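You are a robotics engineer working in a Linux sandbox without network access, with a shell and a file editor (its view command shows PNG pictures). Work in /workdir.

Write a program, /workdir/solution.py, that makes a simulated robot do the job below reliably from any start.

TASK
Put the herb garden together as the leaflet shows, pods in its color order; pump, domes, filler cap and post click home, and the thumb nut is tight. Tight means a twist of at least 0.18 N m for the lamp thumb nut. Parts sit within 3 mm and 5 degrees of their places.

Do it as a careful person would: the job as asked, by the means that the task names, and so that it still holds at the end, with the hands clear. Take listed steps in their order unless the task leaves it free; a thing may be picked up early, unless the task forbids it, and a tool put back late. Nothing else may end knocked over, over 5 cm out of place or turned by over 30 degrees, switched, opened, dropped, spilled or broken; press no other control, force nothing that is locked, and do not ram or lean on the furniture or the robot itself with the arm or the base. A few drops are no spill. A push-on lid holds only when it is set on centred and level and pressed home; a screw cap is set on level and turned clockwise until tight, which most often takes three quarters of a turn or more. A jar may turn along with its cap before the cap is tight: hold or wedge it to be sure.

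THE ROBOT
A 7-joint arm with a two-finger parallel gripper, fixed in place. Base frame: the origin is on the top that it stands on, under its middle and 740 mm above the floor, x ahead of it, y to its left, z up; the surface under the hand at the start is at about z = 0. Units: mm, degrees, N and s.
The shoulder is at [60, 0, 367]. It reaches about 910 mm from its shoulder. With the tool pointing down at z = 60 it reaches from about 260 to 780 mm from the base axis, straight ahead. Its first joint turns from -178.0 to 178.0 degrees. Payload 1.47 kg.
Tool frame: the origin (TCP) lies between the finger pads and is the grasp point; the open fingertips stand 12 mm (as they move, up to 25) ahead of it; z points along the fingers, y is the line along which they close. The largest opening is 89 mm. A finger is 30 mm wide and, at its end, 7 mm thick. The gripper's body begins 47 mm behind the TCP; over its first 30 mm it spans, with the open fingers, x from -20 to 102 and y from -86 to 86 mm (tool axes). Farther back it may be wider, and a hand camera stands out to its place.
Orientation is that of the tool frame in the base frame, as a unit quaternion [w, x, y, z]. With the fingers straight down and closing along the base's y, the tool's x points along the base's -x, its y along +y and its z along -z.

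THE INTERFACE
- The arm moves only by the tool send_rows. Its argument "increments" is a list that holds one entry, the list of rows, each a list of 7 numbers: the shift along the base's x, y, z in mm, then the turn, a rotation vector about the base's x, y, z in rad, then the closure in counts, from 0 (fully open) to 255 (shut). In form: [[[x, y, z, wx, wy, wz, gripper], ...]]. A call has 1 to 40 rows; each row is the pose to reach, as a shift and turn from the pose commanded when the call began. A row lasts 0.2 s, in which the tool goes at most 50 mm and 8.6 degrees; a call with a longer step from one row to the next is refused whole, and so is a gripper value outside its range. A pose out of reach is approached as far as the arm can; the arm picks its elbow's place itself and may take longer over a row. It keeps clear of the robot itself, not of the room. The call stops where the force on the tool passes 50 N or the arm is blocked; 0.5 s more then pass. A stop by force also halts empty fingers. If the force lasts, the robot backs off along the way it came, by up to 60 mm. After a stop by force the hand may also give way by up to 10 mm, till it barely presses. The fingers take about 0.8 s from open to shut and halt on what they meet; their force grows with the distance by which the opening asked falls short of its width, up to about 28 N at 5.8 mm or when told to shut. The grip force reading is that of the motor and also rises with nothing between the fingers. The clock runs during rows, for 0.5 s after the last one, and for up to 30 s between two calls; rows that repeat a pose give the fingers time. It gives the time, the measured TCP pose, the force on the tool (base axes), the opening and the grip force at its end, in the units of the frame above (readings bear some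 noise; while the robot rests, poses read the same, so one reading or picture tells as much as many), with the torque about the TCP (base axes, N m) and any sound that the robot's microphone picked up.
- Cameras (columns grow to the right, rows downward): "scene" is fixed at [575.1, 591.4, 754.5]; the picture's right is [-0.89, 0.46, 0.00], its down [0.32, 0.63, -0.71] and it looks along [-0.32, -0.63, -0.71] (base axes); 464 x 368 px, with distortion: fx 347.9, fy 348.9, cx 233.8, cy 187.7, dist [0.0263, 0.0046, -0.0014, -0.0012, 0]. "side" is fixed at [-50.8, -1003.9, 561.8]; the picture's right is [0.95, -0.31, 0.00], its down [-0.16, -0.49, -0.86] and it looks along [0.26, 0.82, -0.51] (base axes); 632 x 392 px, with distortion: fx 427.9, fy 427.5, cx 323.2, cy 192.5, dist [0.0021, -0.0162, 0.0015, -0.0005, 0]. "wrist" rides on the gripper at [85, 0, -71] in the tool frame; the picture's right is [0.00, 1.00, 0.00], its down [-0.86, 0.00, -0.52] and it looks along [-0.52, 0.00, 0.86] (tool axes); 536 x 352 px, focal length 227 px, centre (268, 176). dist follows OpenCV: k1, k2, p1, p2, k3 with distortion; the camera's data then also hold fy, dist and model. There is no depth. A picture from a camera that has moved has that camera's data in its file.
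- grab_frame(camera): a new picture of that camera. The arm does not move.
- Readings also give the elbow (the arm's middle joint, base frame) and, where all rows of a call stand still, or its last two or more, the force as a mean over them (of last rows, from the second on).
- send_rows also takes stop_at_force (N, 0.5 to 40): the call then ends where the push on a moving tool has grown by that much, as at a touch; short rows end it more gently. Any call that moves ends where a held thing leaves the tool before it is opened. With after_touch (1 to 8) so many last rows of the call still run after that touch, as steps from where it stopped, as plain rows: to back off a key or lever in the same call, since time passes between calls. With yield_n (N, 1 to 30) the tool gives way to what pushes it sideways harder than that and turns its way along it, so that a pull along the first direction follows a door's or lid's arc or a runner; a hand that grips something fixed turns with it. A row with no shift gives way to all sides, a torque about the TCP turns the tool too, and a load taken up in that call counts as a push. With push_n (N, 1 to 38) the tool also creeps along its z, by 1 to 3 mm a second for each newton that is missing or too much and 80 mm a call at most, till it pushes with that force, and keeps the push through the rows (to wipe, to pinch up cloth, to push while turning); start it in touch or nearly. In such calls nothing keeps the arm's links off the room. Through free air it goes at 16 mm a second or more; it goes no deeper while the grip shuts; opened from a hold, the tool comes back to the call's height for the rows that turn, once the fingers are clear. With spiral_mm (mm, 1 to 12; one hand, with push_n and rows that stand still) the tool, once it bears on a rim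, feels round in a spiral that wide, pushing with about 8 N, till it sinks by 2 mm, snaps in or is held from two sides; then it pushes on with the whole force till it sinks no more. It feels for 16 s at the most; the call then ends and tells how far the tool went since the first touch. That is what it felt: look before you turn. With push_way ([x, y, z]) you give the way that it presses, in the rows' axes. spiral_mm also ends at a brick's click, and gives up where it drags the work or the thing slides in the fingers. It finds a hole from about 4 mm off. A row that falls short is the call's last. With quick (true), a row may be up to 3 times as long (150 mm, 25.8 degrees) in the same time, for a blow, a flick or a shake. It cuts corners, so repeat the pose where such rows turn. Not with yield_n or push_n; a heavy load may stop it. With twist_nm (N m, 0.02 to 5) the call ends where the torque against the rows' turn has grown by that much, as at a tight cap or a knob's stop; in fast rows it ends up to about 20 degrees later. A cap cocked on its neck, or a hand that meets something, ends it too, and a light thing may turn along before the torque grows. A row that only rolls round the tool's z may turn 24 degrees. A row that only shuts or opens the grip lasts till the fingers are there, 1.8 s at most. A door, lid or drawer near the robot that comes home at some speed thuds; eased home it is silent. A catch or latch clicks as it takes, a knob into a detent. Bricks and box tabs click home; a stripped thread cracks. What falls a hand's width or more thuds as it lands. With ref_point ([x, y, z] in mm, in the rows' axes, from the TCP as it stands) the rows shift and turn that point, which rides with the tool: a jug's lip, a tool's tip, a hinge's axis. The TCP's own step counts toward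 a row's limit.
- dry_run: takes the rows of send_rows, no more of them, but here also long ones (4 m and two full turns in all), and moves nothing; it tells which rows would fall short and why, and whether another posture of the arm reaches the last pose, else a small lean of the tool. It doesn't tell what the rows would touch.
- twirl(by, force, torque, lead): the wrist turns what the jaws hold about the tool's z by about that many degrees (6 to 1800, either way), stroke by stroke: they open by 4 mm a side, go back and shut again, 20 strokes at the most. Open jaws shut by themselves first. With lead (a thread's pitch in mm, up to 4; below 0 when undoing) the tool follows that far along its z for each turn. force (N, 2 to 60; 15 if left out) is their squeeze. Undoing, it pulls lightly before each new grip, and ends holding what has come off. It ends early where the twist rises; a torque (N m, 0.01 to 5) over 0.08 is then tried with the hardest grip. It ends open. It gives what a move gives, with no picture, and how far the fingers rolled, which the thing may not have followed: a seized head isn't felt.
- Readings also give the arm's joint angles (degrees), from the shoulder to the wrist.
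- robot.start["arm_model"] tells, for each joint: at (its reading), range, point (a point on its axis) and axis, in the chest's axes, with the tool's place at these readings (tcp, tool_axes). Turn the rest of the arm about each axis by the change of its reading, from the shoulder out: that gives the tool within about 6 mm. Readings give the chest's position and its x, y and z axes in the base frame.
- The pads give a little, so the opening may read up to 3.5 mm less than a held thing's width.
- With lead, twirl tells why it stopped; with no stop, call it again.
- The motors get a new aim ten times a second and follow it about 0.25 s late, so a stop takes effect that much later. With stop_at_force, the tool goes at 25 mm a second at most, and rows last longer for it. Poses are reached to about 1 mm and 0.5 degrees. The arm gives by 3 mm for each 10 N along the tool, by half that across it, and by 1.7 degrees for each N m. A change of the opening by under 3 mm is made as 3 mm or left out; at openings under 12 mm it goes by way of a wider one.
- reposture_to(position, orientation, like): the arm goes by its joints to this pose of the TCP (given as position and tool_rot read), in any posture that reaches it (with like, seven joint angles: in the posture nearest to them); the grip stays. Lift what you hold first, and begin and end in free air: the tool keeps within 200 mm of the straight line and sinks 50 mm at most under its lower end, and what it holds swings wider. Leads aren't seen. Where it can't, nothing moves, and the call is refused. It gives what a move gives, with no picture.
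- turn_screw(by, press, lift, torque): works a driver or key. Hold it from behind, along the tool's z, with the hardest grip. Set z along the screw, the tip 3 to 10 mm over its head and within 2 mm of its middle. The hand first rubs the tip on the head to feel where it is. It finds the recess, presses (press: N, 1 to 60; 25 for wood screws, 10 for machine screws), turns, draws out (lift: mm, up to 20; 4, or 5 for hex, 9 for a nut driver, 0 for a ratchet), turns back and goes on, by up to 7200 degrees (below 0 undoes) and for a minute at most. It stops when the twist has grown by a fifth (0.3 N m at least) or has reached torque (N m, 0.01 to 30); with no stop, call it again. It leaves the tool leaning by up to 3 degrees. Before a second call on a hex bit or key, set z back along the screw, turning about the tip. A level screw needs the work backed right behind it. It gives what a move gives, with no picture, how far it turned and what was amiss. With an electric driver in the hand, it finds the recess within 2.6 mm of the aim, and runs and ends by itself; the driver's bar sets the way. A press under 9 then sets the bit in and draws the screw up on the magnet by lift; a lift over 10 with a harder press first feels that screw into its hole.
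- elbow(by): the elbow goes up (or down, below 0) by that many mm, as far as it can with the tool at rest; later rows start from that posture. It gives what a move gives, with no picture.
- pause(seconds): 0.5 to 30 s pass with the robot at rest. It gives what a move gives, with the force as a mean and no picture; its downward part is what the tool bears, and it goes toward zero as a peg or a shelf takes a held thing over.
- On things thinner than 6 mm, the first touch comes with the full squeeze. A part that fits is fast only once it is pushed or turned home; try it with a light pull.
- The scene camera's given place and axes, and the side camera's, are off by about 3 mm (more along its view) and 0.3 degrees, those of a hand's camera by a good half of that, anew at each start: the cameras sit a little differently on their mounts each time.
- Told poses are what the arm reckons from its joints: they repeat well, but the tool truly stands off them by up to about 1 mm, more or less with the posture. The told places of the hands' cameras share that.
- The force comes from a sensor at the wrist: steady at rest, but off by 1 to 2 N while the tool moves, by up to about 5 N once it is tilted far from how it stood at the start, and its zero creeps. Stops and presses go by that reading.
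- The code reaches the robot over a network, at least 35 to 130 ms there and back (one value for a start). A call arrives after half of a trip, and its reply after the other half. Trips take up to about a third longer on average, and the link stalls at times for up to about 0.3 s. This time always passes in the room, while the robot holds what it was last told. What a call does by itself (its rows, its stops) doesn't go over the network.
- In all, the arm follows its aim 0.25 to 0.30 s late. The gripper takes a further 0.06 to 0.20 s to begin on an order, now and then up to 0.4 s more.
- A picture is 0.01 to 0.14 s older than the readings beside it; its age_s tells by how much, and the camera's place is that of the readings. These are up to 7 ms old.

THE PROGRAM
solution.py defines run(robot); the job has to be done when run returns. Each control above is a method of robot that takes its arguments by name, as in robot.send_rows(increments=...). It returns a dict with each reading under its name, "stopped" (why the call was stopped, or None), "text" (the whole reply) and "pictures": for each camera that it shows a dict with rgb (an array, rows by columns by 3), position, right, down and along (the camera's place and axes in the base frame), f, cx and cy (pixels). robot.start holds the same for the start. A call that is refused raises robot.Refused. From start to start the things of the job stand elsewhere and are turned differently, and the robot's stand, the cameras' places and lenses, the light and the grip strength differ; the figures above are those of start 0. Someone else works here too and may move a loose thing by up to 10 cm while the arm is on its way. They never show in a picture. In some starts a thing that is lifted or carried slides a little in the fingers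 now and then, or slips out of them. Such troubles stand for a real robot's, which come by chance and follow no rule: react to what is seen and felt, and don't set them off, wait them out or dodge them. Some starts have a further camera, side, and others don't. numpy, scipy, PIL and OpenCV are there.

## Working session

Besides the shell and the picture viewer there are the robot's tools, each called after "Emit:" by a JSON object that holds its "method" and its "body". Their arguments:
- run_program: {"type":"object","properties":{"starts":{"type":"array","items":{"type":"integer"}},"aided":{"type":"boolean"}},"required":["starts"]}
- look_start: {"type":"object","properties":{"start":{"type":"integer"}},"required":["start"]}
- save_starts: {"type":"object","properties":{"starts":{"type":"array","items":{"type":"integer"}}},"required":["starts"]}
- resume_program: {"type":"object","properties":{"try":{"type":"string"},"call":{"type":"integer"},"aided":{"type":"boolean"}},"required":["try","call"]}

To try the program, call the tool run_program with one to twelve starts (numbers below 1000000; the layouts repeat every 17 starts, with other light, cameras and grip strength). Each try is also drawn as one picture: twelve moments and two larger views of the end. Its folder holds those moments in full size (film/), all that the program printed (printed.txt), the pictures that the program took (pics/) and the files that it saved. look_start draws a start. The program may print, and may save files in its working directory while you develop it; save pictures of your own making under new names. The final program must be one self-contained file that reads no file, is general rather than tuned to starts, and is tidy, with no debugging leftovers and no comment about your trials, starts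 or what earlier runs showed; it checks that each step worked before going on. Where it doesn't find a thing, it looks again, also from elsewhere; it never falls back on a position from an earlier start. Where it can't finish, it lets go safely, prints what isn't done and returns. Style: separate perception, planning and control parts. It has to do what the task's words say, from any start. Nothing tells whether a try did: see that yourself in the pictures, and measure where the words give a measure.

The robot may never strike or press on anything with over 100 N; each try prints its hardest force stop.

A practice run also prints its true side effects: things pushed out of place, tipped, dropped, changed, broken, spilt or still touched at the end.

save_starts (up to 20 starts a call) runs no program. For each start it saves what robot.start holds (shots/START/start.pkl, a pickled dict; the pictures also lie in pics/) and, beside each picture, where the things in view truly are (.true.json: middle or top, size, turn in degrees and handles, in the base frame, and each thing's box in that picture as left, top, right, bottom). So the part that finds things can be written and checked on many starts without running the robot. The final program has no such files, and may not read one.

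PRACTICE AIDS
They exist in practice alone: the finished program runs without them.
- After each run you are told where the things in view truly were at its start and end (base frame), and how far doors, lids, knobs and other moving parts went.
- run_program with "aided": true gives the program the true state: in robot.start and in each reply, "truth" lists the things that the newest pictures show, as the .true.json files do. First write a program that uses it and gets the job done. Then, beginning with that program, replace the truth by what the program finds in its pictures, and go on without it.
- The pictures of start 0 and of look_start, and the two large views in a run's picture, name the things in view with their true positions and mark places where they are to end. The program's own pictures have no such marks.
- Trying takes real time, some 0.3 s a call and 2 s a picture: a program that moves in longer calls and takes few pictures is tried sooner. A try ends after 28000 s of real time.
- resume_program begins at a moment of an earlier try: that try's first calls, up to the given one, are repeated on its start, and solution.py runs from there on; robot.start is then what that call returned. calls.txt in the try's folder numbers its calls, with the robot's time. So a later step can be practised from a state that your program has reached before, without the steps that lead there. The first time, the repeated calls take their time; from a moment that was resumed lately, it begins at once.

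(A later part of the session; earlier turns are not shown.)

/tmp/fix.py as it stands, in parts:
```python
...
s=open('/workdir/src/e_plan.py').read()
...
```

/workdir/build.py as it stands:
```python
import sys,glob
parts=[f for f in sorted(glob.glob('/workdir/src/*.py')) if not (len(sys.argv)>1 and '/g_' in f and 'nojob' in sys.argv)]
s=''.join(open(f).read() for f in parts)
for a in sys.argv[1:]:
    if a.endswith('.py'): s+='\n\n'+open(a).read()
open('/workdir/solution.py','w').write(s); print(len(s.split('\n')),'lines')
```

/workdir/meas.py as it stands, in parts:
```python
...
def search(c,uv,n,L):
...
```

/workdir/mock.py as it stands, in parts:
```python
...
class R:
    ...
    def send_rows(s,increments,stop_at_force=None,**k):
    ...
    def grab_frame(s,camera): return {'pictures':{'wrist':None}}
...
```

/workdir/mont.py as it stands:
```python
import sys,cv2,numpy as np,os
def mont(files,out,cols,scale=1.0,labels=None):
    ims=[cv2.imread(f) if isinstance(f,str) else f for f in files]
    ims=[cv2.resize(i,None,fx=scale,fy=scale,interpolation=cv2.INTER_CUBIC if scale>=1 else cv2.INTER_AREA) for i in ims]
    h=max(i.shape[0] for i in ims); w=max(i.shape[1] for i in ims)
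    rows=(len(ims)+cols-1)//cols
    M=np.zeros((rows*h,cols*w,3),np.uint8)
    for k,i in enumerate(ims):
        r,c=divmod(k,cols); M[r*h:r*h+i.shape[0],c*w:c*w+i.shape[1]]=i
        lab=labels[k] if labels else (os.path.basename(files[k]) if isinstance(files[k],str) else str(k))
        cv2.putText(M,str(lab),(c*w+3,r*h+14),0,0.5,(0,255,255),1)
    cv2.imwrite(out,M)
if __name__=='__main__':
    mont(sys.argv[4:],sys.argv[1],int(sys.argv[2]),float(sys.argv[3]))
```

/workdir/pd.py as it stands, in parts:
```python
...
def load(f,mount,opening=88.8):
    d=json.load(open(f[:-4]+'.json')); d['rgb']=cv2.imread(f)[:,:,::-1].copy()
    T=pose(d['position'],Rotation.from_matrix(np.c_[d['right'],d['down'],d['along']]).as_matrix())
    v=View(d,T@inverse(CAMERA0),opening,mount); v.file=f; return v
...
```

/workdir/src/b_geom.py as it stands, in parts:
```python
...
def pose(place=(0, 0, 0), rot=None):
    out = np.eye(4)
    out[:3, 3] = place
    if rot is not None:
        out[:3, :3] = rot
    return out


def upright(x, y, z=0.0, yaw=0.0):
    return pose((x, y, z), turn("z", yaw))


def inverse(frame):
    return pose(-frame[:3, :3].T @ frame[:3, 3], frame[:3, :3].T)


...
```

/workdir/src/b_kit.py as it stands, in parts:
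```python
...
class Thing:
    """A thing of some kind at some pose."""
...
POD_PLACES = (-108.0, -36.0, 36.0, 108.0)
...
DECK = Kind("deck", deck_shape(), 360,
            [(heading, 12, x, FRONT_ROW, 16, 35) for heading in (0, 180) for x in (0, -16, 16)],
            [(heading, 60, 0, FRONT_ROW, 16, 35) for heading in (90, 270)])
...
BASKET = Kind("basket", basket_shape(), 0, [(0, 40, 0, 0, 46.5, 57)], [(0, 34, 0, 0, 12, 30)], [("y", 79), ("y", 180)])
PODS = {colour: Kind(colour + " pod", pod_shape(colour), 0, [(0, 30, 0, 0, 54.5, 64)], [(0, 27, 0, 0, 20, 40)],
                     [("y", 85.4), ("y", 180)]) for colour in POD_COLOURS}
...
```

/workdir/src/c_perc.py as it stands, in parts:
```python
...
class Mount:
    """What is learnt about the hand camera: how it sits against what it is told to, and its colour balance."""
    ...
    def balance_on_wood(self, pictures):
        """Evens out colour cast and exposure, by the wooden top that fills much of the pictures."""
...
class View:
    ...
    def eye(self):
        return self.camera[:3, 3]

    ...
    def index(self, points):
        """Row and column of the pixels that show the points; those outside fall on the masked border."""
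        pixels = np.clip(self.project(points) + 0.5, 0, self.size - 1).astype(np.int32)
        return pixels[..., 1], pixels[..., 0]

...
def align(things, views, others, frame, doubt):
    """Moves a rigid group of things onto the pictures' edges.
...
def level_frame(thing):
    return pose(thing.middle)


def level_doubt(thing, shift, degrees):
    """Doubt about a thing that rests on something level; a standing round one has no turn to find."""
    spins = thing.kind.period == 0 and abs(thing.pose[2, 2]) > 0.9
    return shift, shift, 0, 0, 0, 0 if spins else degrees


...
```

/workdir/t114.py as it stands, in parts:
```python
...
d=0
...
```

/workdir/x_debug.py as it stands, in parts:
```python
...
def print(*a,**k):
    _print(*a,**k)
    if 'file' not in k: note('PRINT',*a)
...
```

Emit:
{"method": "resume_program", "body": {"try": "060_start274", "call": 497, "aided": true}}

```text
start 274: the program ran to its end; ended at 804 s after 0 calls; force stops 1, the hardest at 51 N; side effects: none; picture: runs/062_start274/film.png
truly, at the start (base frame, mm): herb garden tank middle [281.0, -306.0, 44.0], turned -82.0 degrees; planting deck middle [311.0, -39.0, 18.0], turned -7.0 degrees; grow basket middle [202.0, -528.0, 29.0], turned -91.0 degrees; basil seed pod middle [180.0, -681.0, 32.0], turned 87.0 degrees; grow basket middle [-2.0, -498.0, 29.0], turned -29.0 degrees; chive seed pod middle [103.0, -359.0, 32.0], turned 18.0 degrees; grow basket middle [113.0, -608.0, 29.0], turned 131.0 degrees; dill seed pod middle [444.0, -657.0, 32.0], turned 105.0 degrees; grow basket middle [215.0, -608.0, 29.0], turned 4.0 degrees; thyme seed pod middle [500.0, -628.0, 32.0], turned -170.0 degrees; water gauge middle [424.0, -583.0, 57.0],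 turned -97.0 degrees; grow lamp middle [446.0, -310.0, 12.0], turned -90.0 degrees; water pump middle [254.0, -782.0, 20.0], turned 100.0 degrees; grow dome middle [346.0, 228.0, 19.0], turned 1.0 degrees; grow dome middle [222.0, 102.0, 19.0], turned -114.0 degrees; grow dome middle [349.0, 119.0, 19.0], turned -117.0 degrees
truly, at the end (base frame, mm): herb garden tank middle [281.0, -306.0, 44.0], turned -82.0 degrees; planting deck middle [266.0, -308.0, 97.0], turned -82.0 degrees; grow basket middle [284.0, -269.0, 79.0], turned -114.0 degrees; basil seed pod middle [275.0, -197.0, 86.0], turned 156.0 degrees; grow basket middle [274.0, -197.0, 79.0], turned 38.0 degrees; chive seed pod middle [285.0, -270.0, 86.0], turned -109.0 degrees; grow basket middle [294.0, -341.0, 79.0], turned 34.0 degrees; dill seed pod middle [294.0, -342.0, 86.0], turned -158.0 degrees; grow basket middle [303.0, -413.0, 79.0], turned 117.0 degrees; thyme seed pod middle [302.0, -413.0, 86.0], turned -177.0 degrees; water gauge middle [424.0, -583.0, 57.0], turned -97.0 degrees; grow lamp middle [446.0, -310.0, 12.0], turned -90.0 degrees; water pump middle [261.0, -308.0, 31.0], turned -82.0 degrees; grow dome middle [284.0, -269.0, 114.0], turned -97.0 degrees; grow dome middle [246.0, 29.0, 19.0], turned -114.0 degrees; grow dome middle [294.0, -341.0, 114.0], turned -169.0 degrees
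{'stopped': None, 'text': "time: 803.8\nposition: [249.2, 31.4, 53.9]\ntool_rot: [0.02, 0.977, 0.184, -0.106]\nforce: [0.0, -0.4, 0.1]\ntorque: [0.07, -0.01, 0.01]\ngripper_width: 62.9\nfinger_force: 0.2\njoint angles: [8.8, 6.6, -0.3, 172.2, -11.7, 13.5, -1.1]\nelbow: [144.9, 13.0, 652.0]\njoints allow a turn about the tool's z of: [230.0, -210.0]\nchest position: [-0.1, 0.0, 367.2]\nchest axes: [[1.0, 0.0, 0.0], [0.0, 1.0, 0.0], [0.0, 0.0, 1.0]]\nstops so far: 1, the hardest at 51 N", 'time': 803.8, 'position': [249.2, 31.4, 53.9], 'tool_rot': [0.02, 0.977, 0.184, -0.106], 'force': [0.0, -0.4, 0.1], 'torque': [0.07, -0.01, 0.01], 'gripper_width': 62.9, 'finger_force': 0.2, 'joint angles': [8.8, 6.6, -0.3, 172.2, -11.7, 13.5, -1.1], 'elbow': [144.9, 13.0, 652.0], "joints allow a turn about the tool's z of": [230.0, -210.0], 'chest position': [-0.1, 0.0, 367.2], 'chest axes': [[1.0, 0.0, 0.0], [0.0, 1.0, 0.0], [0.0, 0.0, 1.0]], 'stops so far': '1, the hardest at 51 N'}
```

```bash
cd /workdir && python3 build.py && md5sum solution.py
```

```text
3021 lines
3473b00fdc4b4d763ccefc5c01414d03  solution.py
```

View /workdir/v/s.png

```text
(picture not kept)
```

```bash
cd /workdir && sed -n 490,503p runs/060_start274/calls.txt; cat src/d_kin.py; cat runs/060_start274/pics/495_wrist.json | cut -c1-400; python3 -c "
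import cv2,numpy as np
cv2.imwrite('v/s.png',np.hstack([cv2.imread('runs/060_start274/pics/%03d_wrist.png'%i) for i in (476,495,502)]))"
```

```text
490 771.1 s grab_frame
491 775.4 s reposture_to
492 775.5 s grab_frame
493 790.4 s send_rows
494 794.1 s reposture_to
495 794.2 s grab_frame
496 795.1 s send_rows
497 803.8 s send_rows
498 809.4 s send_rows
499 810.3 s send_rows
500 811.1 s send_rows
501 812.9 s send_rows
502 813.0 s grab_frame
503 815.1 s send_rows


# =============================================================================
# 3. Planning
# =============================================================================

# ---- The arm ----------------------------------------------------------------

SHOULDER = np.array([60.0, 0.0, 367.0])
UPPER_ARM, ELBOW_OFFSET = 293.0, 52.5
FOREARM, FOREARM_OFFSET = 342.5, 77.5
WRIST_OFFSET, WRIST_TO_TCP = 76.0, 247.0

# The joint ranges that plans keep to, and how near to their ends a joint begins to strain.
JOINT_LOW = np.array([-170.0, -100, -100, 42, -120, -8, -165])
JOINT_HIGH = np.array([170.0, 110, 100, 179.5, 120, 165, 165])
JOINT_EASE = np.array([20.0, 20, 30, 25, 40, 20, 35])


def dot(a, b):
    return (a * b).sum(axis=-1)


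def tool_pose(place, yaw, tilt=0.0):
    """The tool pointing down with its camera looking along the yaw; a tilt swings the fingers that way."""
    return pose(place, turn("z", yaw) @ turn("y", 180 - tilt))


def forward(joints):
    """Frames of the upper arm, forearm, wrist and tool for seven joint angles."""
    q = joints
    upper = pose(SHOULDER, turn("z", q[0]) @ turn("y", q[1]) @ turn("z", q[2]))
    fore = upper @ pose((ELBOW_OFFSET, 0, UPPER_ARM), turn("y", q[3] - 180) @ turn("x", 180))
    wrist = fore @ pose((FOREARM_OFFSET, 0, FOREARM), turn("z", q[4]) @ turn("y", -q[5]))
    return upper, fore, wrist, wrist @ pose((WRIST_OFFSET, 0, WRIST_TO_TCP), turn("z", q[6]))


def postures(tool):
    """Elbow-up ways to reach a tool pose: joint angles, swivels and elbow places, by the roll of the last joint."""
    tool_x, tool_y, tool_z = tool[:3, :3].T
    roll = np.radians(np.arange(-165.0, 166.0, 3.0))[:, None]
    offset = np.cos(roll) * tool_x - np.sin(roll) * tool_y
    hinge = -np.sin(roll) * tool_x - np.cos(roll) * tool_y
    reach = tool[:3, 3] - WRIST_TO_TCP * tool_z - WRIST_OFFSET * offset - SHOULDER
    length = np.linalg.norm(reach, axis=1)
    line = reach / length[:, None]
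    by_sine = UPPER_ARM * FOREARM_OFFSET + ELBOW_OFFSET * FOREARM
    by_cosine = UPPER_ARM * FOREARM - ELBOW_OFFSET * FOREARM_OFFSET
    squares = UPPER_ARM ** 2 + ELBOW_OFFSET ** 2 + FOREARM ** 2 + FOREARM_OFFSET ** 2
    cosine = (squares - length ** 2) / (2 * np.hypot(by_sine, by_cosine))
    bend = np.arccos(np.clip(cosine, -1, 1)) - np.arctan2(by_sine, by_cosine)
    s, c = np.sin(bend), np.cos(bend)
    a = (UPPER_ARM + FOREARM_OFFSET * s - FOREARM * c) / length
    b = (ELBOW_OFFSET + FOREARM_OFFSET * c + FOREARM * s) / length
    top = unit(UP - line[:, 2:] * line)
    side = np.cross(line, top)
    share = np.hypot(dot(top, hinge), dot(side, hinge))
    needed = (s * b - c * a) * dot(line, hinge) / ((c * b + s * a) * np.maximum(share, 1e-9))
    middle, spread = np.arctan2(dot(side, hinge), dot(top, hinge)), np.arccos(np.clip(needed, -1, 1))
    one, other = wrap(middle + spread, 2 * np.pi), wrap(middle - spread, 2 * np.pi)
    swivel = np.where(np.abs(one) < np.abs(other), one, other)
    out = np.cos(swivel)[:, None] * top + np.sin(swivel)[:, None] * side
    upper, across = a[:, None] * line + b[:, None] * out, b[:, None] * line - a[:, None] * out
    fore, fore_across = s[:, None] * across - c[:, None] * upper, c[:, None] * across + s[:, None] * upper
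    sign = np.where(dot(upper[:, :2], across[:, :2]) >= 0, 1.0, -1.0)
    q1 = np.arctan2(sign * upper[:, 1], sign * upper[:, 0])
    q2 = sign * np.arccos(np.clip(upper[:, 2], -1, 1))
    pitch_axis = np.c_[-np.sin(q1), np.cos(q1), 0 * q1]
    q3 = np.arctan2(dot(across, pitch_axis), dot(across, np.cross(pitch_axis, upper)))
    q6 = np.arctan2(dot(offset, fore), fore @ tool_z)
    rolled = np.cos(q6)[:, None] * offset - np.sin(q6)[:, None] * tool_z
    q5 = np.arctan2(dot(rolled, np.cross(fore, fore_across)), dot(rolled, fore_across))
    joints = np.degrees(np.c_[q1, q2, q3, np.pi - bend, q5, q6, roll])
    real = (np.abs(cosine) < 1) & (np.abs(needed) < 1)
    return joints[real], np.degrees(swivel[real]), (SHOULDER + UPPER_ARM * upper + ELBOW_OFFSET * across)[real]


def squeeze(room, ease):
    """Cost of having little room: 0 with as much as the ease, 1 with none, infinite with less."""
    return np.where(room < 0, np.inf, np.maximum(1 - room / ease, 0) ** 2)


def easiest_posture(tool):
    """Strain and joint angles of the easiest way to reach a tool pose; the strain is infinite out of reach."""
    joints, swivels, elbows = postures(tool)
    if not len(joints):
        return np.inf, None
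    to_elbow, to_pole = (elbows - SHOULDER)[:, :2], POLE - SHOULDER[:2]
    nearest = np.clip(to_elbow @ to_pole / np.maximum(dot(to_elbow, to_elbow), 1), 0, 1)[:, None] * to_elbow
    strains = squeeze(np.minimum(joints - JOINT_LOW, JOINT_HIGH - joints), JOINT_EASE).sum(axis=1)
    strains += 1.5 * squeeze(np.linalg.norm(nearest - to_pole, axis=1) - 105, 60) + (swivels / 35) ** 2
    strains += (joints[:, 2] / 170) ** 2 + (joints[:, 4] / 140) ** 2
    strains[np.abs(swivels) > 55] = np.inf
    return strains.min(), joints[strains.argmin()]


def drifts(tool, joints):
    """A posture at a tool pose, and the furthest ones into which the arm may drift from it with its elbow all but
    still. They lie far from it where the wrist is nearly straight."""
    others, swivels, _ = postures(tool)
    rolls = np.abs(others[:, 6] - joints[6])
    ends = others[(rolls < 46) & (np.abs(swivels - swivels[rolls.argmin()]) < 6)][[0, -1]]
    return [joints, *(end for end in ends if abs(end[6] - joints[6]) > 7)]


def nearest_posture(tool, joints):
    """The way to reach a tool pose that differs least from a posture."""
    others = postures(tool)[0]
    return others[np.linalg.norm(others - joints, axis=1).argmin()]


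def cramped(tool):
    """Whether the wrist may come so near to the shoulder that the arm stalls, and then catches up with a jerk."""
    return postures(tool)[0][:, 3].max(initial=0) > JOINT_HIGH[3]


def arm_balls(joints):
    """Middles and radii of balls that cover the arm from the elbow to the gripper. The forearm bows out to one side."""
    _, fore, wrist, _ = forward(joints)
    bow = np.outer((0, 0, 25, 55, 55), wrist[:3, 1])
    middles = np.vstack([carry(fore, [(0, 0, 0), (77, 0, 110), (77, 0, 190), (77, 0, 270), (77, 0, FOREARM)]) + bow,
                         carry(wrist, [(0, 0, 0), (76, 0, 0), (76, 0, 55)])])
    return middles, np.array([60, 48, 46, 44, 48, 52, 50, 44])cat: runs/060_start274/pics/495_wrist.json: No such file or directory
[ WARN:0@0.018] global loadsave.cpp:275 findDecoder imread_('runs/060_start274/pics/476_wrist.png'): can't open/read file: check file path/integrity
[ WARN:0@0.018] global loadsave.cpp:275 findDecoder imread_('runs/060_start274/pics/495_wrist.png'): can't open/read file: check file path/integrity
[ WARN:0@0.018] global loadsave.cpp:275 findDecoder imread_('runs/060_start274/pics/502_wrist.png'): can't open/read file: check file path/integrity
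Traceback (most recent call last):
  File "<string>", line 3, in <module>
    cv2.imwrite('v/s.png',np.hstack([cv2.imread('runs/060_start274/pics/%03d_wrist.png'%i) for i in (476,495,502)]))
    ~~~~~~~~~~~^^^^^^^^^^^^^^^^^^^^^^^^^^^^^^^^^^^^^^^^^^^^^^^^^^^^^^^^^^^^^^^^^^^^^^^^^^^^^^^^^^^^^^^^^^^^^^^^^^^^^
cv2.error: OpenCV(4.12.0) :-1: error: (-5:Bad argument) in function 'imwrite'
> Overload resolution failed:
>  - img data type = object is not supported
>  - Expected Ptr<cv::UMat> for argument 'img'
```

View /workdir/v/s.png

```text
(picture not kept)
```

```bash
cd /workdir && cat > solution.py <<'EOF'
def run(robot):
    print(robot.start['text'])
EOF
```

```text
(no output)
```

Emit:
{"method": "resume_program", "body": {"try": "060_start274", "call": 104, "aided": true}}

```text
start 274: the program ran to its end; ended at 170 s after 0 calls; force stops 1, the hardest at 51 N; side effects: none; picture: runs/063_start274/film.png
truly, at the start (base frame, mm): herb garden tank middle [281.0, -306.0, 44.0], turned -82.0 degrees; planting deck middle [311.0, -39.0, 18.0], turned -7.0 degrees; grow basket middle [202.0, -528.0, 29.0], turned -91.0 degrees; basil seed pod middle [180.0, -681.0, 32.0], turned 87.0 degrees; grow basket middle [-2.0, -498.0, 29.0], turned -29.0 degrees; chive seed pod middle [103.0, -359.0, 32.0], turned 18.0 degrees; grow basket middle [113.0, -608.0, 29.0], turned 131.0 degrees; dill seed pod middle [444.0, -657.0, 32.0], turned 105.0 degrees; grow basket middle [215.0, -608.0, 29.0], turned 4.0 degrees; thyme seed pod middle [500.0, -628.0, 32.0], turned -170.0 degrees; water gauge middle [424.0, -583.0, 57.0], turned -97.0 degrees; grow lamp middle [446.0, -310.0, 12.0], turned -90.0 degrees; water pump middle [254.0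, -782.0, 20.0], turned 100.0 degrees; grow dome middle [346.0, 228.0, 19.0], turned 1.0 degrees; grow dome middle [222.0, 102.0, 19.0], turned -114.0 degrees; grow dome middle [349.0, 119.0, 19.0], turned -117.0 degrees
truly, at the end (base frame, mm): herb garden tank middle [281.0, -306.0, 44.0], turned -82.0 degrees; planting deck middle [311.0, -39.0, 18.0], turned -7.0 degrees; grow basket middle [202.0, -528.0, 29.0], turned -91.0 degrees; basil seed pod middle [180.0, -681.0, 32.0], turned 87.0 degrees; grow basket middle [-2.0, -498.0, 29.0], turned -29.0 degrees; chive seed pod middle [103.0, -359.0, 32.0], turned 18.0 degrees; grow basket middle [113.0, -608.0, 29.0], turned 131.0 degrees; dill seed pod middle [444.0, -657.0, 32.0], turned 105.0 degrees; grow basket middle [215.0, -608.0, 29.0], turned 4.0 degrees; thyme seed pod middle [500.0, -628.0, 32.0], turned -170.0 degrees; water gauge middle [424.0, -583.0, 57.0], turned -97.0 degrees; grow lamp middle [446.0, -310.0, 12.0], turned -90.0 degrees; water pump middle [261.0, -308.0, 31.0], turned -82.0 degrees; grow dome middle [346.0, 228.0, 19.0], turned 1.0 degrees; grow dome middle [222.0, 102.0, 19.0], turned -114.0 degrees; grow dome middle [349.0, 119.0, 19.0], turned -117.0 degrees
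time: 170.0
position: [259.9, -306.7, 66.5]
tool_rot: [0.0, -0.065, 0.998, 0.0]
force: [-0.2, 0.9, -0.2]
torque: [-0.09, -0.03, 0.01]
gripper_width: 16.3
finger_force: 1.1
joint angles: [-49.5, 17.8, -5.8, 149.5, 8.0, 12.9, 109.8]
elbow: [145.9, -109.0, 630.0]
joints allow a turn about the tool's z of: [110.0, -340.0]
chest position: [-0.1, 0.0, 367.2]
chest axes: [[1.0, 0.0, 0.0], [0.0, 1.0, 0.0], [0.0, 0.0, 1.0]]
heard: snap
stops so far: 1, the hardest at 51 N
stopped in row 1: the force on the tool passed its limit at 51 N (the readings are from after the stop); the commanded pose is now the measured one
```

```bash
cd /workdir && python3 build.py && md5sum solution.py
```

```text
3021 lines
3473b00fdc4b4d763ccefc5c01414d03  solution.py
```

```bash
cd /workdir && python3 - <<'EOF'
import glob,re
for f in sorted(glob.glob('runs/0[4-6]*/log.txt')):
    L=open(f).read().split('\n')
    for i,l in enumerate(L):
        if 'press pump' in l:
            out=[]
            for m in L[i+1:i+14]:
                if 'reply' in m: out.append(m.split('reply')[1].strip()[:60])
                if 'bear' in m:
                    fs=eval(m[m.index('[['):]); out.append(re.search(r'k[\d.]+',m).group(0)+' '+str([x[2] for x in fs]))
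                if 'top' in m and 'stop' not in m: break
            print(f[5:-8],' | '.join(out))
EOF
grep -n "CROWNS" -A3 src/e_*.py | head -30; sed -n '/^def plan_touch/,/^def /p' src/e_step.py
```

```text
040_start86 snap None w 14.4 | k5.1 [3, 9, 12, 14, 19, 21, 22, 0]
040_start90 snap None w 14.4 | k5.9 [3, 6, 8, 14, 17, 20, 22, 24, 25, 1]
042_start201 snap None w 14.3 | k6.1 [3, 5, 8, 14, 17, 20, 22, 24, 27, 30, 3]
042_start206 snap None w 14.0 | k4.3 [6, 9, 13, 16, 20, 22, 27, 29, 32, 1]
045_start221 snap None w 14.0 | k16.9 [0, 4, 4, 4, 7, 8, 14, 13, 13, 17, 17, 17, 22, 22, 22, 23, 0]
045_start222 snap None w 14.4 | k5.1 [3, 9, 11, 14, 18, 22, 22, 0]
045_start229 snap None w 14.0 | k6.7 [3, 6, 9, 11, 14, 17, 19, 22, 25, 27, 27, 29, 1]
047_start212 snap None w 14.4 | k6.7 [3, 6, 9, 11, 14, 17, 20, 22, 25, 28, 30, 30, 0]
048_start224 snap None w 14.0 | k8.5 [4, 9, 5, 1]
048_start230 snap None w 14.3 | k6.1 [3, 6, 8, 14, 18, 20, 22, 25, 27, 30, 4]
050_start239 snap None w 14.4 | k5.1 [3, 8, 11, 13, 18, 21, 23, 26, 3]
054_start244 snap None w 13.7 | k9.1 [3, 6, 6, 9, 13, 15, 15, 18, 21, 24, 24, 27, 29, 31, 4]
src/e_step.py:10:CROWNS = {PUMP: (14, 30.0), DOME: (0, 38.0), CAP: (0, 24.0), POST: (0, 203.0), NUT: (0, 22.0)}
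src/e_step.py-11-
src/e_step.py-12-
src/e_step.py-13-class Step:
--
src/e_step.py:153:    opening, height = CROWNS[step.kind]
src/e_step.py-154-    scene = scene.without(step.part)
src/e_step.py-155-    best, bound = None, np.inf
src/e_step.py-156-    for tilt, heading in itertools.product(TILTS, (0, 90) if step.kind.period == 180 else (0,)):
def plan_touch(scene, step):
    """The stop at which the fingertips lie on the top of a part in its seat; None if there is none."""
    opening, height = CROWNS[step.kind]
    scene = scene.without(step.part)
    best, bound = None, np.inf
    for tilt, heading in itertools.product(TILTS, (0, 90) if step.kind.period == 180 else (0,)):
        frame = tool_pose((0, 0, height), heading, tilt) @ pose((-14 * np.sign(tilt), 0, -fingertip(opening)))
        drawback = 0.3 * (tilt != 0) + (tilt / 30) ** 2
        for stop in stops_at(scene, step.target.pose, step.kind, frame, (opening,), (), bound - drawback, 22)[:3]:
            stop.way_in = stop.way_out = way_out(stop.tool, 55, Hand(opening), scene.things)
            if stop.way_in and stop.add_strain_of_ways(scene.things) and stop.strain + drawback < bound:
                best, bound = stop, stop.strain + drawback - 0.1
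                break
    return bestTraceback (most recent call last):
  File "<stdin>", line 10, in <module>
ValueError: substring not found
```

```bash
cd /workdir && python3 - <<'EOF'
import glob,re
for f in sorted(glob.glob('runs/05[5-9]*/log.txt')):
    L=open(f).read().split('\n')
    for i,l in enumerate(L):
        if 'press pump' in l:
            out=[]
            for m in L[i+1:i+14]:
                if 'reply' in m: out.append(m.split('reply')[1].strip()[:60])
                if 'bear' in m and '[[' in m:
                    fs=eval(m[m.index('[['):]); out.append(re.search(r'k[\d.]+',m).group(0)+' '+str([x[2] for x in fs]))
                if 'top' in m and 'stop' not in m: break
            print(f[5:-8],' | '.join(out))
EOF
cat > solution.py <<'EOF'
import numpy as np, cv2
def run(robot):
    r=robot.start
    def show(r):
        g=robot.grab_frame(camera='wrist')
        p=[(t['centre'],t['yaw'],t['tilt'],t['foot_top_z']) for t in g.get('truth',[]) if 'pump' in t['name'] or 'tank' in t['name']]
        print(r['position'],r['force'],r['torque'],r['gripper_width'],r.get('heard'),r.get('stopped'),p)
        return g['pictures']['wrist']['rgb'][:,:,::-1]
    ims=[show(r)]
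    c=float(np.interp(14,(0,19.6),(255,200))); s=np.array(r['position'])
    for i in range(12):
        f=np.array(r['force']); m=np.array(r['position'])-s
        st=np.r_[0.1*f[:2]-0.5*m[:2],-min(7,40-f[2])/4.3]
        r=robot.send_rows(increments=[[[*st.tolist(),0,0,0,c]]]); im=show(r)
        if r.get('heard') or r.get('stopped'): break
    cv2.imwrite('pair.png',np.hstack([cv2.resize(i[100:300,150:390],None,fx=3,fy=3,interpolation=cv2.INTER_CUBIC) for i in (ims[0],im)]))
EOF
```

```text
055_start246 snap stopped in row 11: the force on the tool changed by as 
055_start247 snap None w 13.9 | k6.1 [3, 6, 8, 11, 14, 20, 22, 25, 27, 27, 4]
055_start248 snap None w 14.4 | k5.6 [3, 6, 9, 14, 17, 19, 22, 24, 27, 26, 0]
055_start252 snap None w 14.3 | k6.1 [3, 6, 8, 11, 14, 16, 19, 21, 24, 28, 1]
058_start251 k11.3 [1, 4, 8, 8, 10, 10, 13, 17, 17, 21, 19, 23, 22, 26, 26, 29, 32, 32, 35, 35, 39, 38, 38, 38, 41, 3]
058_start259 k11.2 [1, 4, 8, 8, 11, 11, 14, 18, 18, 21, 20, 24, 27, 27, 30, 29, 32, 32, 36, 39, 2]
058_start260 k5.9 [3, 6, 9, 15, 17, 20, 22, 25, 30, 33, 35, 38, 37, 40, 1]
059_start265 snap None w 14.5 | k5.6 [3, 6, 10, 13, 16, 19, 24, 27, 29, 30, 3]
059_start277 snap None w 13.9 | k6.0 [3, 6, 9, 14, 17, 20, 22, 24, 25, 1]
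```

Emit:
{"method": "resume_program", "body": {"try": "060_start274", "call": 96, "aided": true}}

```text
start 274: the program ran to its end; ended at 170 s after 17 calls; force stops 0; side effects: hg pump is still touched; picture: runs/064_start274/film.png
truly, at the start (base frame, mm): herb garden tank middle [281.0, -306.0, 44.0], turned -82.0 degrees; planting deck middle [311.0, -39.0, 18.0], turned -7.0 degrees; grow basket middle [202.0, -528.0, 29.0], turned -91.0 degrees; basil seed pod middle [180.0, -681.0, 32.0], turned 87.0 degrees; grow basket middle [-2.0, -498.0, 29.0], turned -29.0 degrees; chive seed pod middle [103.0, -359.0, 32.0], turned 18.0 degrees; grow basket middle [113.0, -608.0, 29.0], turned 131.0 degrees; dill seed pod middle [444.0, -657.0, 32.0], turned 105.0 degrees; grow basket middle [215.0, -608.0, 29.0], turned 4.0 degrees; thyme seed pod middle [500.0, -628.0, 32.0], turned -170.0 degrees; water gauge middle [424.0, -583.0, 57.0], turned -97.0 degrees; grow lamp middle [446.0, -310.0, 12.0], turned -90.0 degrees; water pump middle [254.0, -782.0, 20.0], turned 100.0 degrees; grow dome middle [346.0, 228.0, 19.0], turned 1.0 degrees; grow dome middle [222.0, 102.0, 19.0], turned -114.0 degrees; grow dome middle [349.0, 119.0, 19.0], turned -117.0 degrees
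truly, at the end (base frame, mm): herb garden tank middle [281.0, -306.0, 44.0], turned -82.0 degrees; planting deck middle [311.0, -39.0, 18.0], turned -7.0 degrees; grow basket middle [202.0, -528.0, 29.0], turned -91.0 degrees; basil seed pod middle [180.0, -681.0, 32.0], turned 87.0 degrees; grow basket middle [-2.0, -498.0, 29.0], turned -29.0 degrees; chive seed pod middle [103.0, -359.0, 32.0], turned 18.0 degrees; grow basket middle [113.0, -608.0, 29.0], turned 131.0 degrees; dill seed pod middle [444.0, -657.0, 32.0], turned 105.0 degrees; grow basket middle [215.0, -608.0, 29.0], turned 4.0 degrees; thyme seed pod middle [500.0, -628.0, 32.0], turned -170.0 degrees; water gauge middle [424.0, -583.0, 57.0], turned -97.0 degrees; grow lamp middle [446.0, -310.0, 12.0], turned -90.0 degrees; water pump middle [261.0, -308.0, 31.0], turned -82.0 degrees; grow dome middle [346.0, 228.0, 19.0], turned 1.0 degrees; grow dome middle [222.0, 102.0, 19.0], turned -114.0 degrees; grow dome middle [349.0, 119.0, 19.0], turned -117.0 degrees
[260.8, -307.9, 67.6] [0.1, 0.2, 0.7] [0.0, 0.03, 0.01] 13.7 None stopped in row 3: the force on the tool changed by as much as was asked; the commanded pose now lies on the row's line, as far along as the tool got [([281.0, -306.0, 44.0], -82.0, 0, [0.0, 88.0]), ([261.0, -309.0, 32.0], -82.0, 0, [12.0, 52.0])]
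[260.8, -308.0, 67.5] [-0.6, 1.4, 5.5] [0.05, 0.07, 0.01] 14.1 None None [([281.0, -306.0, 44.0], -82.0, 0, [0.0, 88.0]), ([261.0, -309.0, 32.0], -82.0, 0, [12.0, 52.0])]
[260.9, -308.1, 67.5] [-1.1, 2.3, 8.3] [0.09, 0.09, 0.0] 14.1 None None [([281.0, -306.0, 44.0], -82.0, 0, [0.0, 88.0]), ([261.0, -309.0, 32.0], -82.0, 0, [12.0, 52.0])]
[260.9, -308.0, 67.4] [-1.5, 2.7, 13.0] [0.12, 0.1, 0.0] 14.1 None None [([281.0, -306.0, 44.0], -82.0, 0, [0.0, 88.0]), ([261.0, -309.0, 32.0], -82.0, 0, [12.0, 52.0])]
[261.0, -308.1, 67.4] [-1.9, 3.4, 15.6] [0.15, 0.13, 0.0] 14.1 None None [([281.0, -306.0, 44.0], -82.0, 0, [0.0, 88.0]), ([261.0, -309.0, 32.0], -82.0, 0, [12.0, 52.0])]
[261.0, -308.1, 67.3] [-2.4, 3.8, 20.1] [0.18, 0.15, -0.01] 14.1 None None [([281.0, -306.0, 44.0], -82.0, 0, [0.0, 88.0]), ([261.0, -309.0, 32.0], -82.0, 0, [12.0, 52.0])]
[261.0, -308.1, 67.3] [-2.8, 4.5, 22.8] [0.22, 0.17, -0.02] 14.4 None None [([281.0, -306.0, 44.0], -82.0, 0, [0.0, 88.0]), ([261.0, -309.0, 32.0], -82.0, 0, [12.0, 52.0])]
[261.0, -308.1, 67.1] [-3.2, 5.1, 27.2] [0.22, 0.19, -0.03] 14.4 None None [([281.0, -306.0, 44.0], -82.0, 0, [0.0, 88.0]), ([261.0, -309.0, 32.0], -82.0, 0, [12.0, 52.0])]
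[260.6, -307.8, 66.4] [-3.2, 4.4, 27.4] [0.28, 0.18, -0.01] 14.1 snap None [([281.0, -306.0, 44.0], -82.0, 0, [0.0, 88.0]), ([261.0, -308.0, 31.0], -82.0, 0, [11.0, 51.0])]
```

```bash
cd /workdir && python3 build.py && md5sum solution.py; ls runs/064_start274
```

```text
3021 lines
3473b00fdc4b4d763ccefc5c01414d03  solution.py
calls.txt
film
film.png
pair.png
pics
printed.txt
solution.py
```

```bash
cd /workdir; sed -n '/^def align/,/^def /p;/^def level_frame/,/^def measure_garden/p' src/c_perc.py | head -120; sed -n '/^def measure_garden/,/^def /p' src/c_s*.py; sed -n '/^class Mount/,/^class View/p' src/c_perc.py | head -30; ls runs/060_start270/pics | grep wrist.png | tr '\n' ' ' | sed 's/_wrist.png//g'
```

```text
def align(things, views, others, frame, doubt):
    """Moves a rigid group of things onto the pictures' edges.

    doubt tells how far (mm, degrees) the group may be off along and about the frame's axes.
    """
    doubt, moved = np.array(doubt, float), np.zeros(6)
    starts = [thing.pose for thing in things]

    def edges_after(motion):
        for thing, start in zip(things, starts):
            thing.pose = frame @ nudge(motion) @ inverse(frame) @ start
        return [Edges(view, thing, [*things, *others]) for view in views for thing in things]

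    left, width = doubt, np.inf
    for _ in range(3):
        edges = edges_after(moved)
        if sum(len(e.points) for e in edges) < 8:
            return Fit()
        if width > 0.7:
            shift, left, width = best_shift(edges, frame @ pose(moved[:3]), left)
            moved = moved + shift
    stiffness = np.diag((0.6 / np.maximum(doubt, 1e-4)) ** 2)
    for width in (1.2, 0.8, 0.6):
        edges = edges_after(moved)
        if sum(len(e.points) for e in edges) < 8:
            return Fit()
        gains = np.vstack([e.gains(frame @ pose(moved[:3])) for e in edges])
        offsets, weights = nearest_marks(edges, width)
        normal = gains.T @ (gains * weights[:, None]) + stiffness
        moved = moved + np.linalg.solve(normal, gains.T @ (weights * offsets) - stiffness @ moved)
    edges_after(moved)
    return Fit(weights.mean(), len(weights))


def likeness_of(thing, view, others):
def level_frame(thing):
    return pose(thing.middle)


def level_doubt(thing, shift, degrees):
    """Doubt about a thing that rests on something level; a standing round one has no turn to find."""
    spins = thing.kind.period == 0 and abs(thing.pose[2, 2]) > 0.9
    return shift, shift, 0, 0, 0, 0 if spins else degrees


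def near_match(edges, width):
    return edges, *nearest_marks([edges], width)


def far_match(view, thing, others):
    """A thing's edges in a view, and the offsets and weights of the picture's edges, which may lie far from them."""
    seen, others = Thing(thing.kind, thing.pose), [other for other in others if other is not thing]
    fit = align([seen], [view], others, level_frame(seen), level_doubt(seen, 12, 2))
    edges, offsets, weights = near_match(Edges(view, seen, others), 0.8)
    moves = edges.points - carry(thing.pose @ inverse(seen.pose), edges.points)
    return edges, offsets + (moves * edges.slopes).sum(axis=1), weights * (fit.support > 0.6 and fit.count > 45)


def calibrate(mount, things, views, others):
    """Finds the camera's mounting error from the open fingers and from things that many views show."""
    prior = np.r_[0.2 / np.array([2, 2, 2.5, 0.25, 0.25, 0.25]), np.full(3 * len(things), 0.02)]
    for width, finger_width in ((None, 0), (None, 0), (1.5, 0), (1, 0), (0.7, 0), (0.7, 2), (0.6, 1.2), (0.6, 0.6)):
        sights = [(near_match(Edges(view, thing, others), width) if width else far_match(view, thing, others), number)
                  for number, thing in enumerate(things) for view in views]
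        if finger_width:
            sights += [(near_match(Edges(view, Thing(OPEN_FINGERS, view.tool), [], True), finger_width), None)
                       for view in views[::2]]
        normal, pull = np.diag(prior ** 2), -prior ** 2 * np.r_[mount.error, np.zeros(3 * len(things))]
        for (edges, offsets, weights), number in sights:
            gains = np.zeros((len(edges.points), len(prior)))
            gains[:, :6] = -edges.gains(edges.view.camera)
            if number is not None:
                gains[:, 6 + 3 * number:9 + 3 * number] = edges.gains(level_frame(things[number]))[:, (0, 1, 5)]
            normal, pull = normal + gains.T @ (gains * weights[:, None]), pull + gains.T @ (weights * offsets)
        step = np.linalg.solve(normal, pull)
        mount.error = mount.error + step[:6]
        for thing, (x, y, yaw) in zip(things, step[6:].reshape(-1, 3)):
            frame = level_frame(thing)
            thing.pose = frame @ upright(x, y, 0, yaw) @ inverse(frame) @ thing.pose


def heed_fingers(mount, views):
    """Moves the camera to within a millimetre of where the open fingers alone put it."""
    fitted = mount.error
    for width in (3, 2, 2, 1.2, 0.6):
        normal, pull = 0.01 * np.eye(3), np.zeros(3)
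        for view in views:
            edges, offsets, weights = near_match(Edges(view, Thing(OPEN_FINGERS, view.tool), [], True), width)
            gains = -edges.gains(view.camera)[:, :3]
            normal, pull = normal + gains.T @ (gains * weights[:, None]), pull + gains.T @ (weights * offsets)
        mount.error = mount.error + np.r_[np.linalg.solve(normal, pull), 0, 0, 0]
    change = mount.error - fitted
    mount.error = fitted + change * np.clip(1 - 0.8 / max(np.linalg.norm(change), 1e-6), 0, 1)


# ---- Finding things by their paint ------------------------------------------

def painted_part(kind):
    """The kind without its unpainted solids, and without those that mirror the table while it stands."""
    shape = Shape()
    shape.boxes = [box for box in kind.shape.boxes if box[-1] not in (None, "metal")]
    shape.cones = [cone for cone in kind.shape.cones if cone[-1]]
    return Kind(kind.name, shape)


class Template:
    """A kind in its stance over the origin: spots that show its paints, and spots round it that don't."""

    def __init__(self, kind):
        painted, rest, rng = painted_part(kind), kind.stance, np.random.default_rng(0)
        middle = carry(rest, painted.middle)
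        self.kind, self.rest = kind, shifted(rest, (-middle[0], -middle[1], 0))
        self.middle, self.radius = np.array([0, 0, middle[2]]), painted.radius
        self.period = kind.period if abs(rest[2, 2]) > 0.99 else 360
        thing = Thing(painted, self.rest)
        points, paints = painted.shape.skin(np.clip(self.radius / 16, 2.5, 9))
        keep = np.ones(len(points), bool)
        for x, y, radius, _ in kind.shape.bores:
            keep &= np.hypot(points[:, 0] - x, points[:, 1] - y) > radius + 2
        points, paints = carry(self.rest, points[keep]), paints[keep]
def measure_garden(scene, base, point, views, held=(), shift=4.0):
    """Measures the built-in parts as one, then the base that takes the next part at a point. Tells whether the views
    bear out where they are. More than the expected shift is believed only where it fits much better."""
    others = [*(thing for thing in scene.blinds if thing not in scene.built), *held]
    group, shoved = ([Thing(thing.kind, thing.pose) for thing in scene.built] for _ in range(2))
    fit = align(group, views, others, pose(point), (shift, shift, 0, 0, 0, shift / 3))
    wide = align(shoved, views, others, pose(point), (12, 12, 0, 0, 0, 4))
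    if wide.count > 60 and wide.support > max(fit.support + 0.08, 0.4):
        fit, group = wide, shoved
    if fit.support < 0.25 or fit.count < 20:
        return fit.count < 20
    for thing, seen in zip(scene.built, group):
        thing.pose = seen.pose
    if base is not scene.built[0]:
        align([base], views, others + scene.built, pose(point), (1, 1, 0, 0, 0, 0.4 if base.kind is DECK else 0))
    return True


def locate_garden(scene, point, views):
class Mount:
    """What is learnt about the hand camera: how it sits against what it is told to, and its colour balance."""

    def __init__(self):
        self.error = np.zeros(6)
        self.balance = np.ones(3, np.float32)

    def balance_on_wood(self, pictures):
        """Evens out colour cast and exposure, by the wooden top that fills much of the pictures."""
        pixels = np.vstack([np.asarray(picture["rgb"], np.float32)[::4, ::4].reshape(-1, 3) for picture in pictures])
        hue, saturation, value = cv2.cvtColor(pixels[None], cv2.COLOR_RGB2HSV)[0].T
        wood = pixels[(hue > 15) & (hue < 50) & (saturation > 0.35) & (value > 50)]
        if len(wood) > 500:
            unclipped = wood[wood[:, 0] <= max(245, np.percentile(wood[:, 0], 20))]
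            cast = np.clip(WOOD_TINT / np.median(unclipped / unclipped[:, 1:2], axis=0), 0.8, 1.25)
            self.balance = np.float32(cast * np.clip(255 * WOOD_LEVEL / np.median(wood[:, 1]), 0.6, 1.6))


class View:
000 002 004 007 009 011 013 016 018 020 023 029 032 035 039 043 050 054 056 064 091 095 097 100 104 112 118 120 128 132 139 145 148 158 161 168 171 173 183 187 193 199 201 211 216 223 228 230 240 245 251 257 259 269 275 279 281 291 297 303 307 309 317 321 328 333 335 345 348 354 358 360 370 375 381 385 387 403 428 434 440 442 460 480 486 492 495 508 529 535 541 543 557 573 579 585 587 597 600 606 612 614 631 652 658 661 663 693 699 703 705 714 717 724 727 729 
```

```bash
cd /workdir && cat > podm.py <<'EOF'
# measure pod and basket offsets from the deck's holes in the wrist pictures
import sys; exec(open('pd.py').read().split('def from_truth')[0])
d=sys.argv[1]; x,y,yaw=map(float,sys.argv[2:5]); lo,hi=int(sys.argv[5]),int(sys.argv[6])
fs=sorted(glob.glob(d+'/pics/*wrist.png')); m=Mount()
m.balance_on_wood([{'rgb':cv2.imread(f)[:,:,::-1]} for f in fs[1:10]])
for f in fs:
    n=int(os.path.basename(f)[:3])
    if not lo<=n<=hi: continue
    v=load(f,m,45)
    deck=Thing(DECK,upright(x,y,79.3,yaw))
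    if np.linalg.norm(v.eye[:2]-deck.pose[:2,3])>260: continue
    def kids(): return ([Thing(BASKET,deck.pose@upright(p,22,50.3-79.3)) for p in POD_PLACES],[Thing(PODS['red'],deck.pose@upright(p,22,54-79.3)) for p in POD_PLACES])
    for _ in range(2):
        B,P=kids(); fit=align([deck],[v],B+P,pose(deck.middle),(4,4,3,.3,.3,1))
    if fit.count<80: continue
    B,P=kids(); out=[]
    for i in range(4):
        s=''
        for t in (B[i],P[i]):
            g=align([t],[v],[deck,*B,*P],level_frame(t),level_doubt(t,3,0))
            e=(inverse(deck.pose)@t.pose)[:2,3]-(POD_PLACES[i],22)
            s+=(' %4.1f,%4.1f'%tuple(e) if g.support>.6 and g.count>25 else '     -    ')
        out.append(s)
    print(n,'s%.2f n%3d'%(fit.support,fit.count),' |'.join(out))
EOF
OMP_NUM_THREADS=1 timeout 500 python3 podm.py runs/060_start270 259 -201 -89 255 390
```

```text
307 s0.75 n106      -         -     |  0.9,-0.1     -     |  0.9, 0.5     -     | -0.3,-0.0     -    
309 s0.78 n112      -         -     |  0.7, 0.0     -     |  0.8, 0.5     -     | -0.3, 0.1     -    
317 s0.78 n107      -         -     |     -      1.6, 0.7 |  0.8, 0.4     -     | -0.4,-0.1     -    
333 s0.72 n108      -      0.5, 1.3 |     -      1.5,-0.7 |  1.3,-0.3     -     |  0.1,-0.7     -    
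335 s0.76 n114      -      0.5, 1.6 |     -      1.4,-0.5 |  1.2,-0.1     -     |  0.0,-0.5     -    
345 s0.81 n110      -      0.9, 1.5 |     -      1.8,-0.4 |  1.8, 0.6  2.5,-0.1 |  0.1,-0.7     -    
358 s0.80 n 83      -         -     |     -         -     |     -         -     | -0.4, 0.1     -    
360 s0.80 n 87      -         -     |     -         -     |     -         -     | -0.5, 0.1     -    
370 s0.88 n 83      -         -     |     -         -     |     -      1.1, 1.2 |     -      0.0, 1.1
```

```bash
cd /workdir && cmp solution.py backup/clean_060.py && echo same
```

```text
same
```

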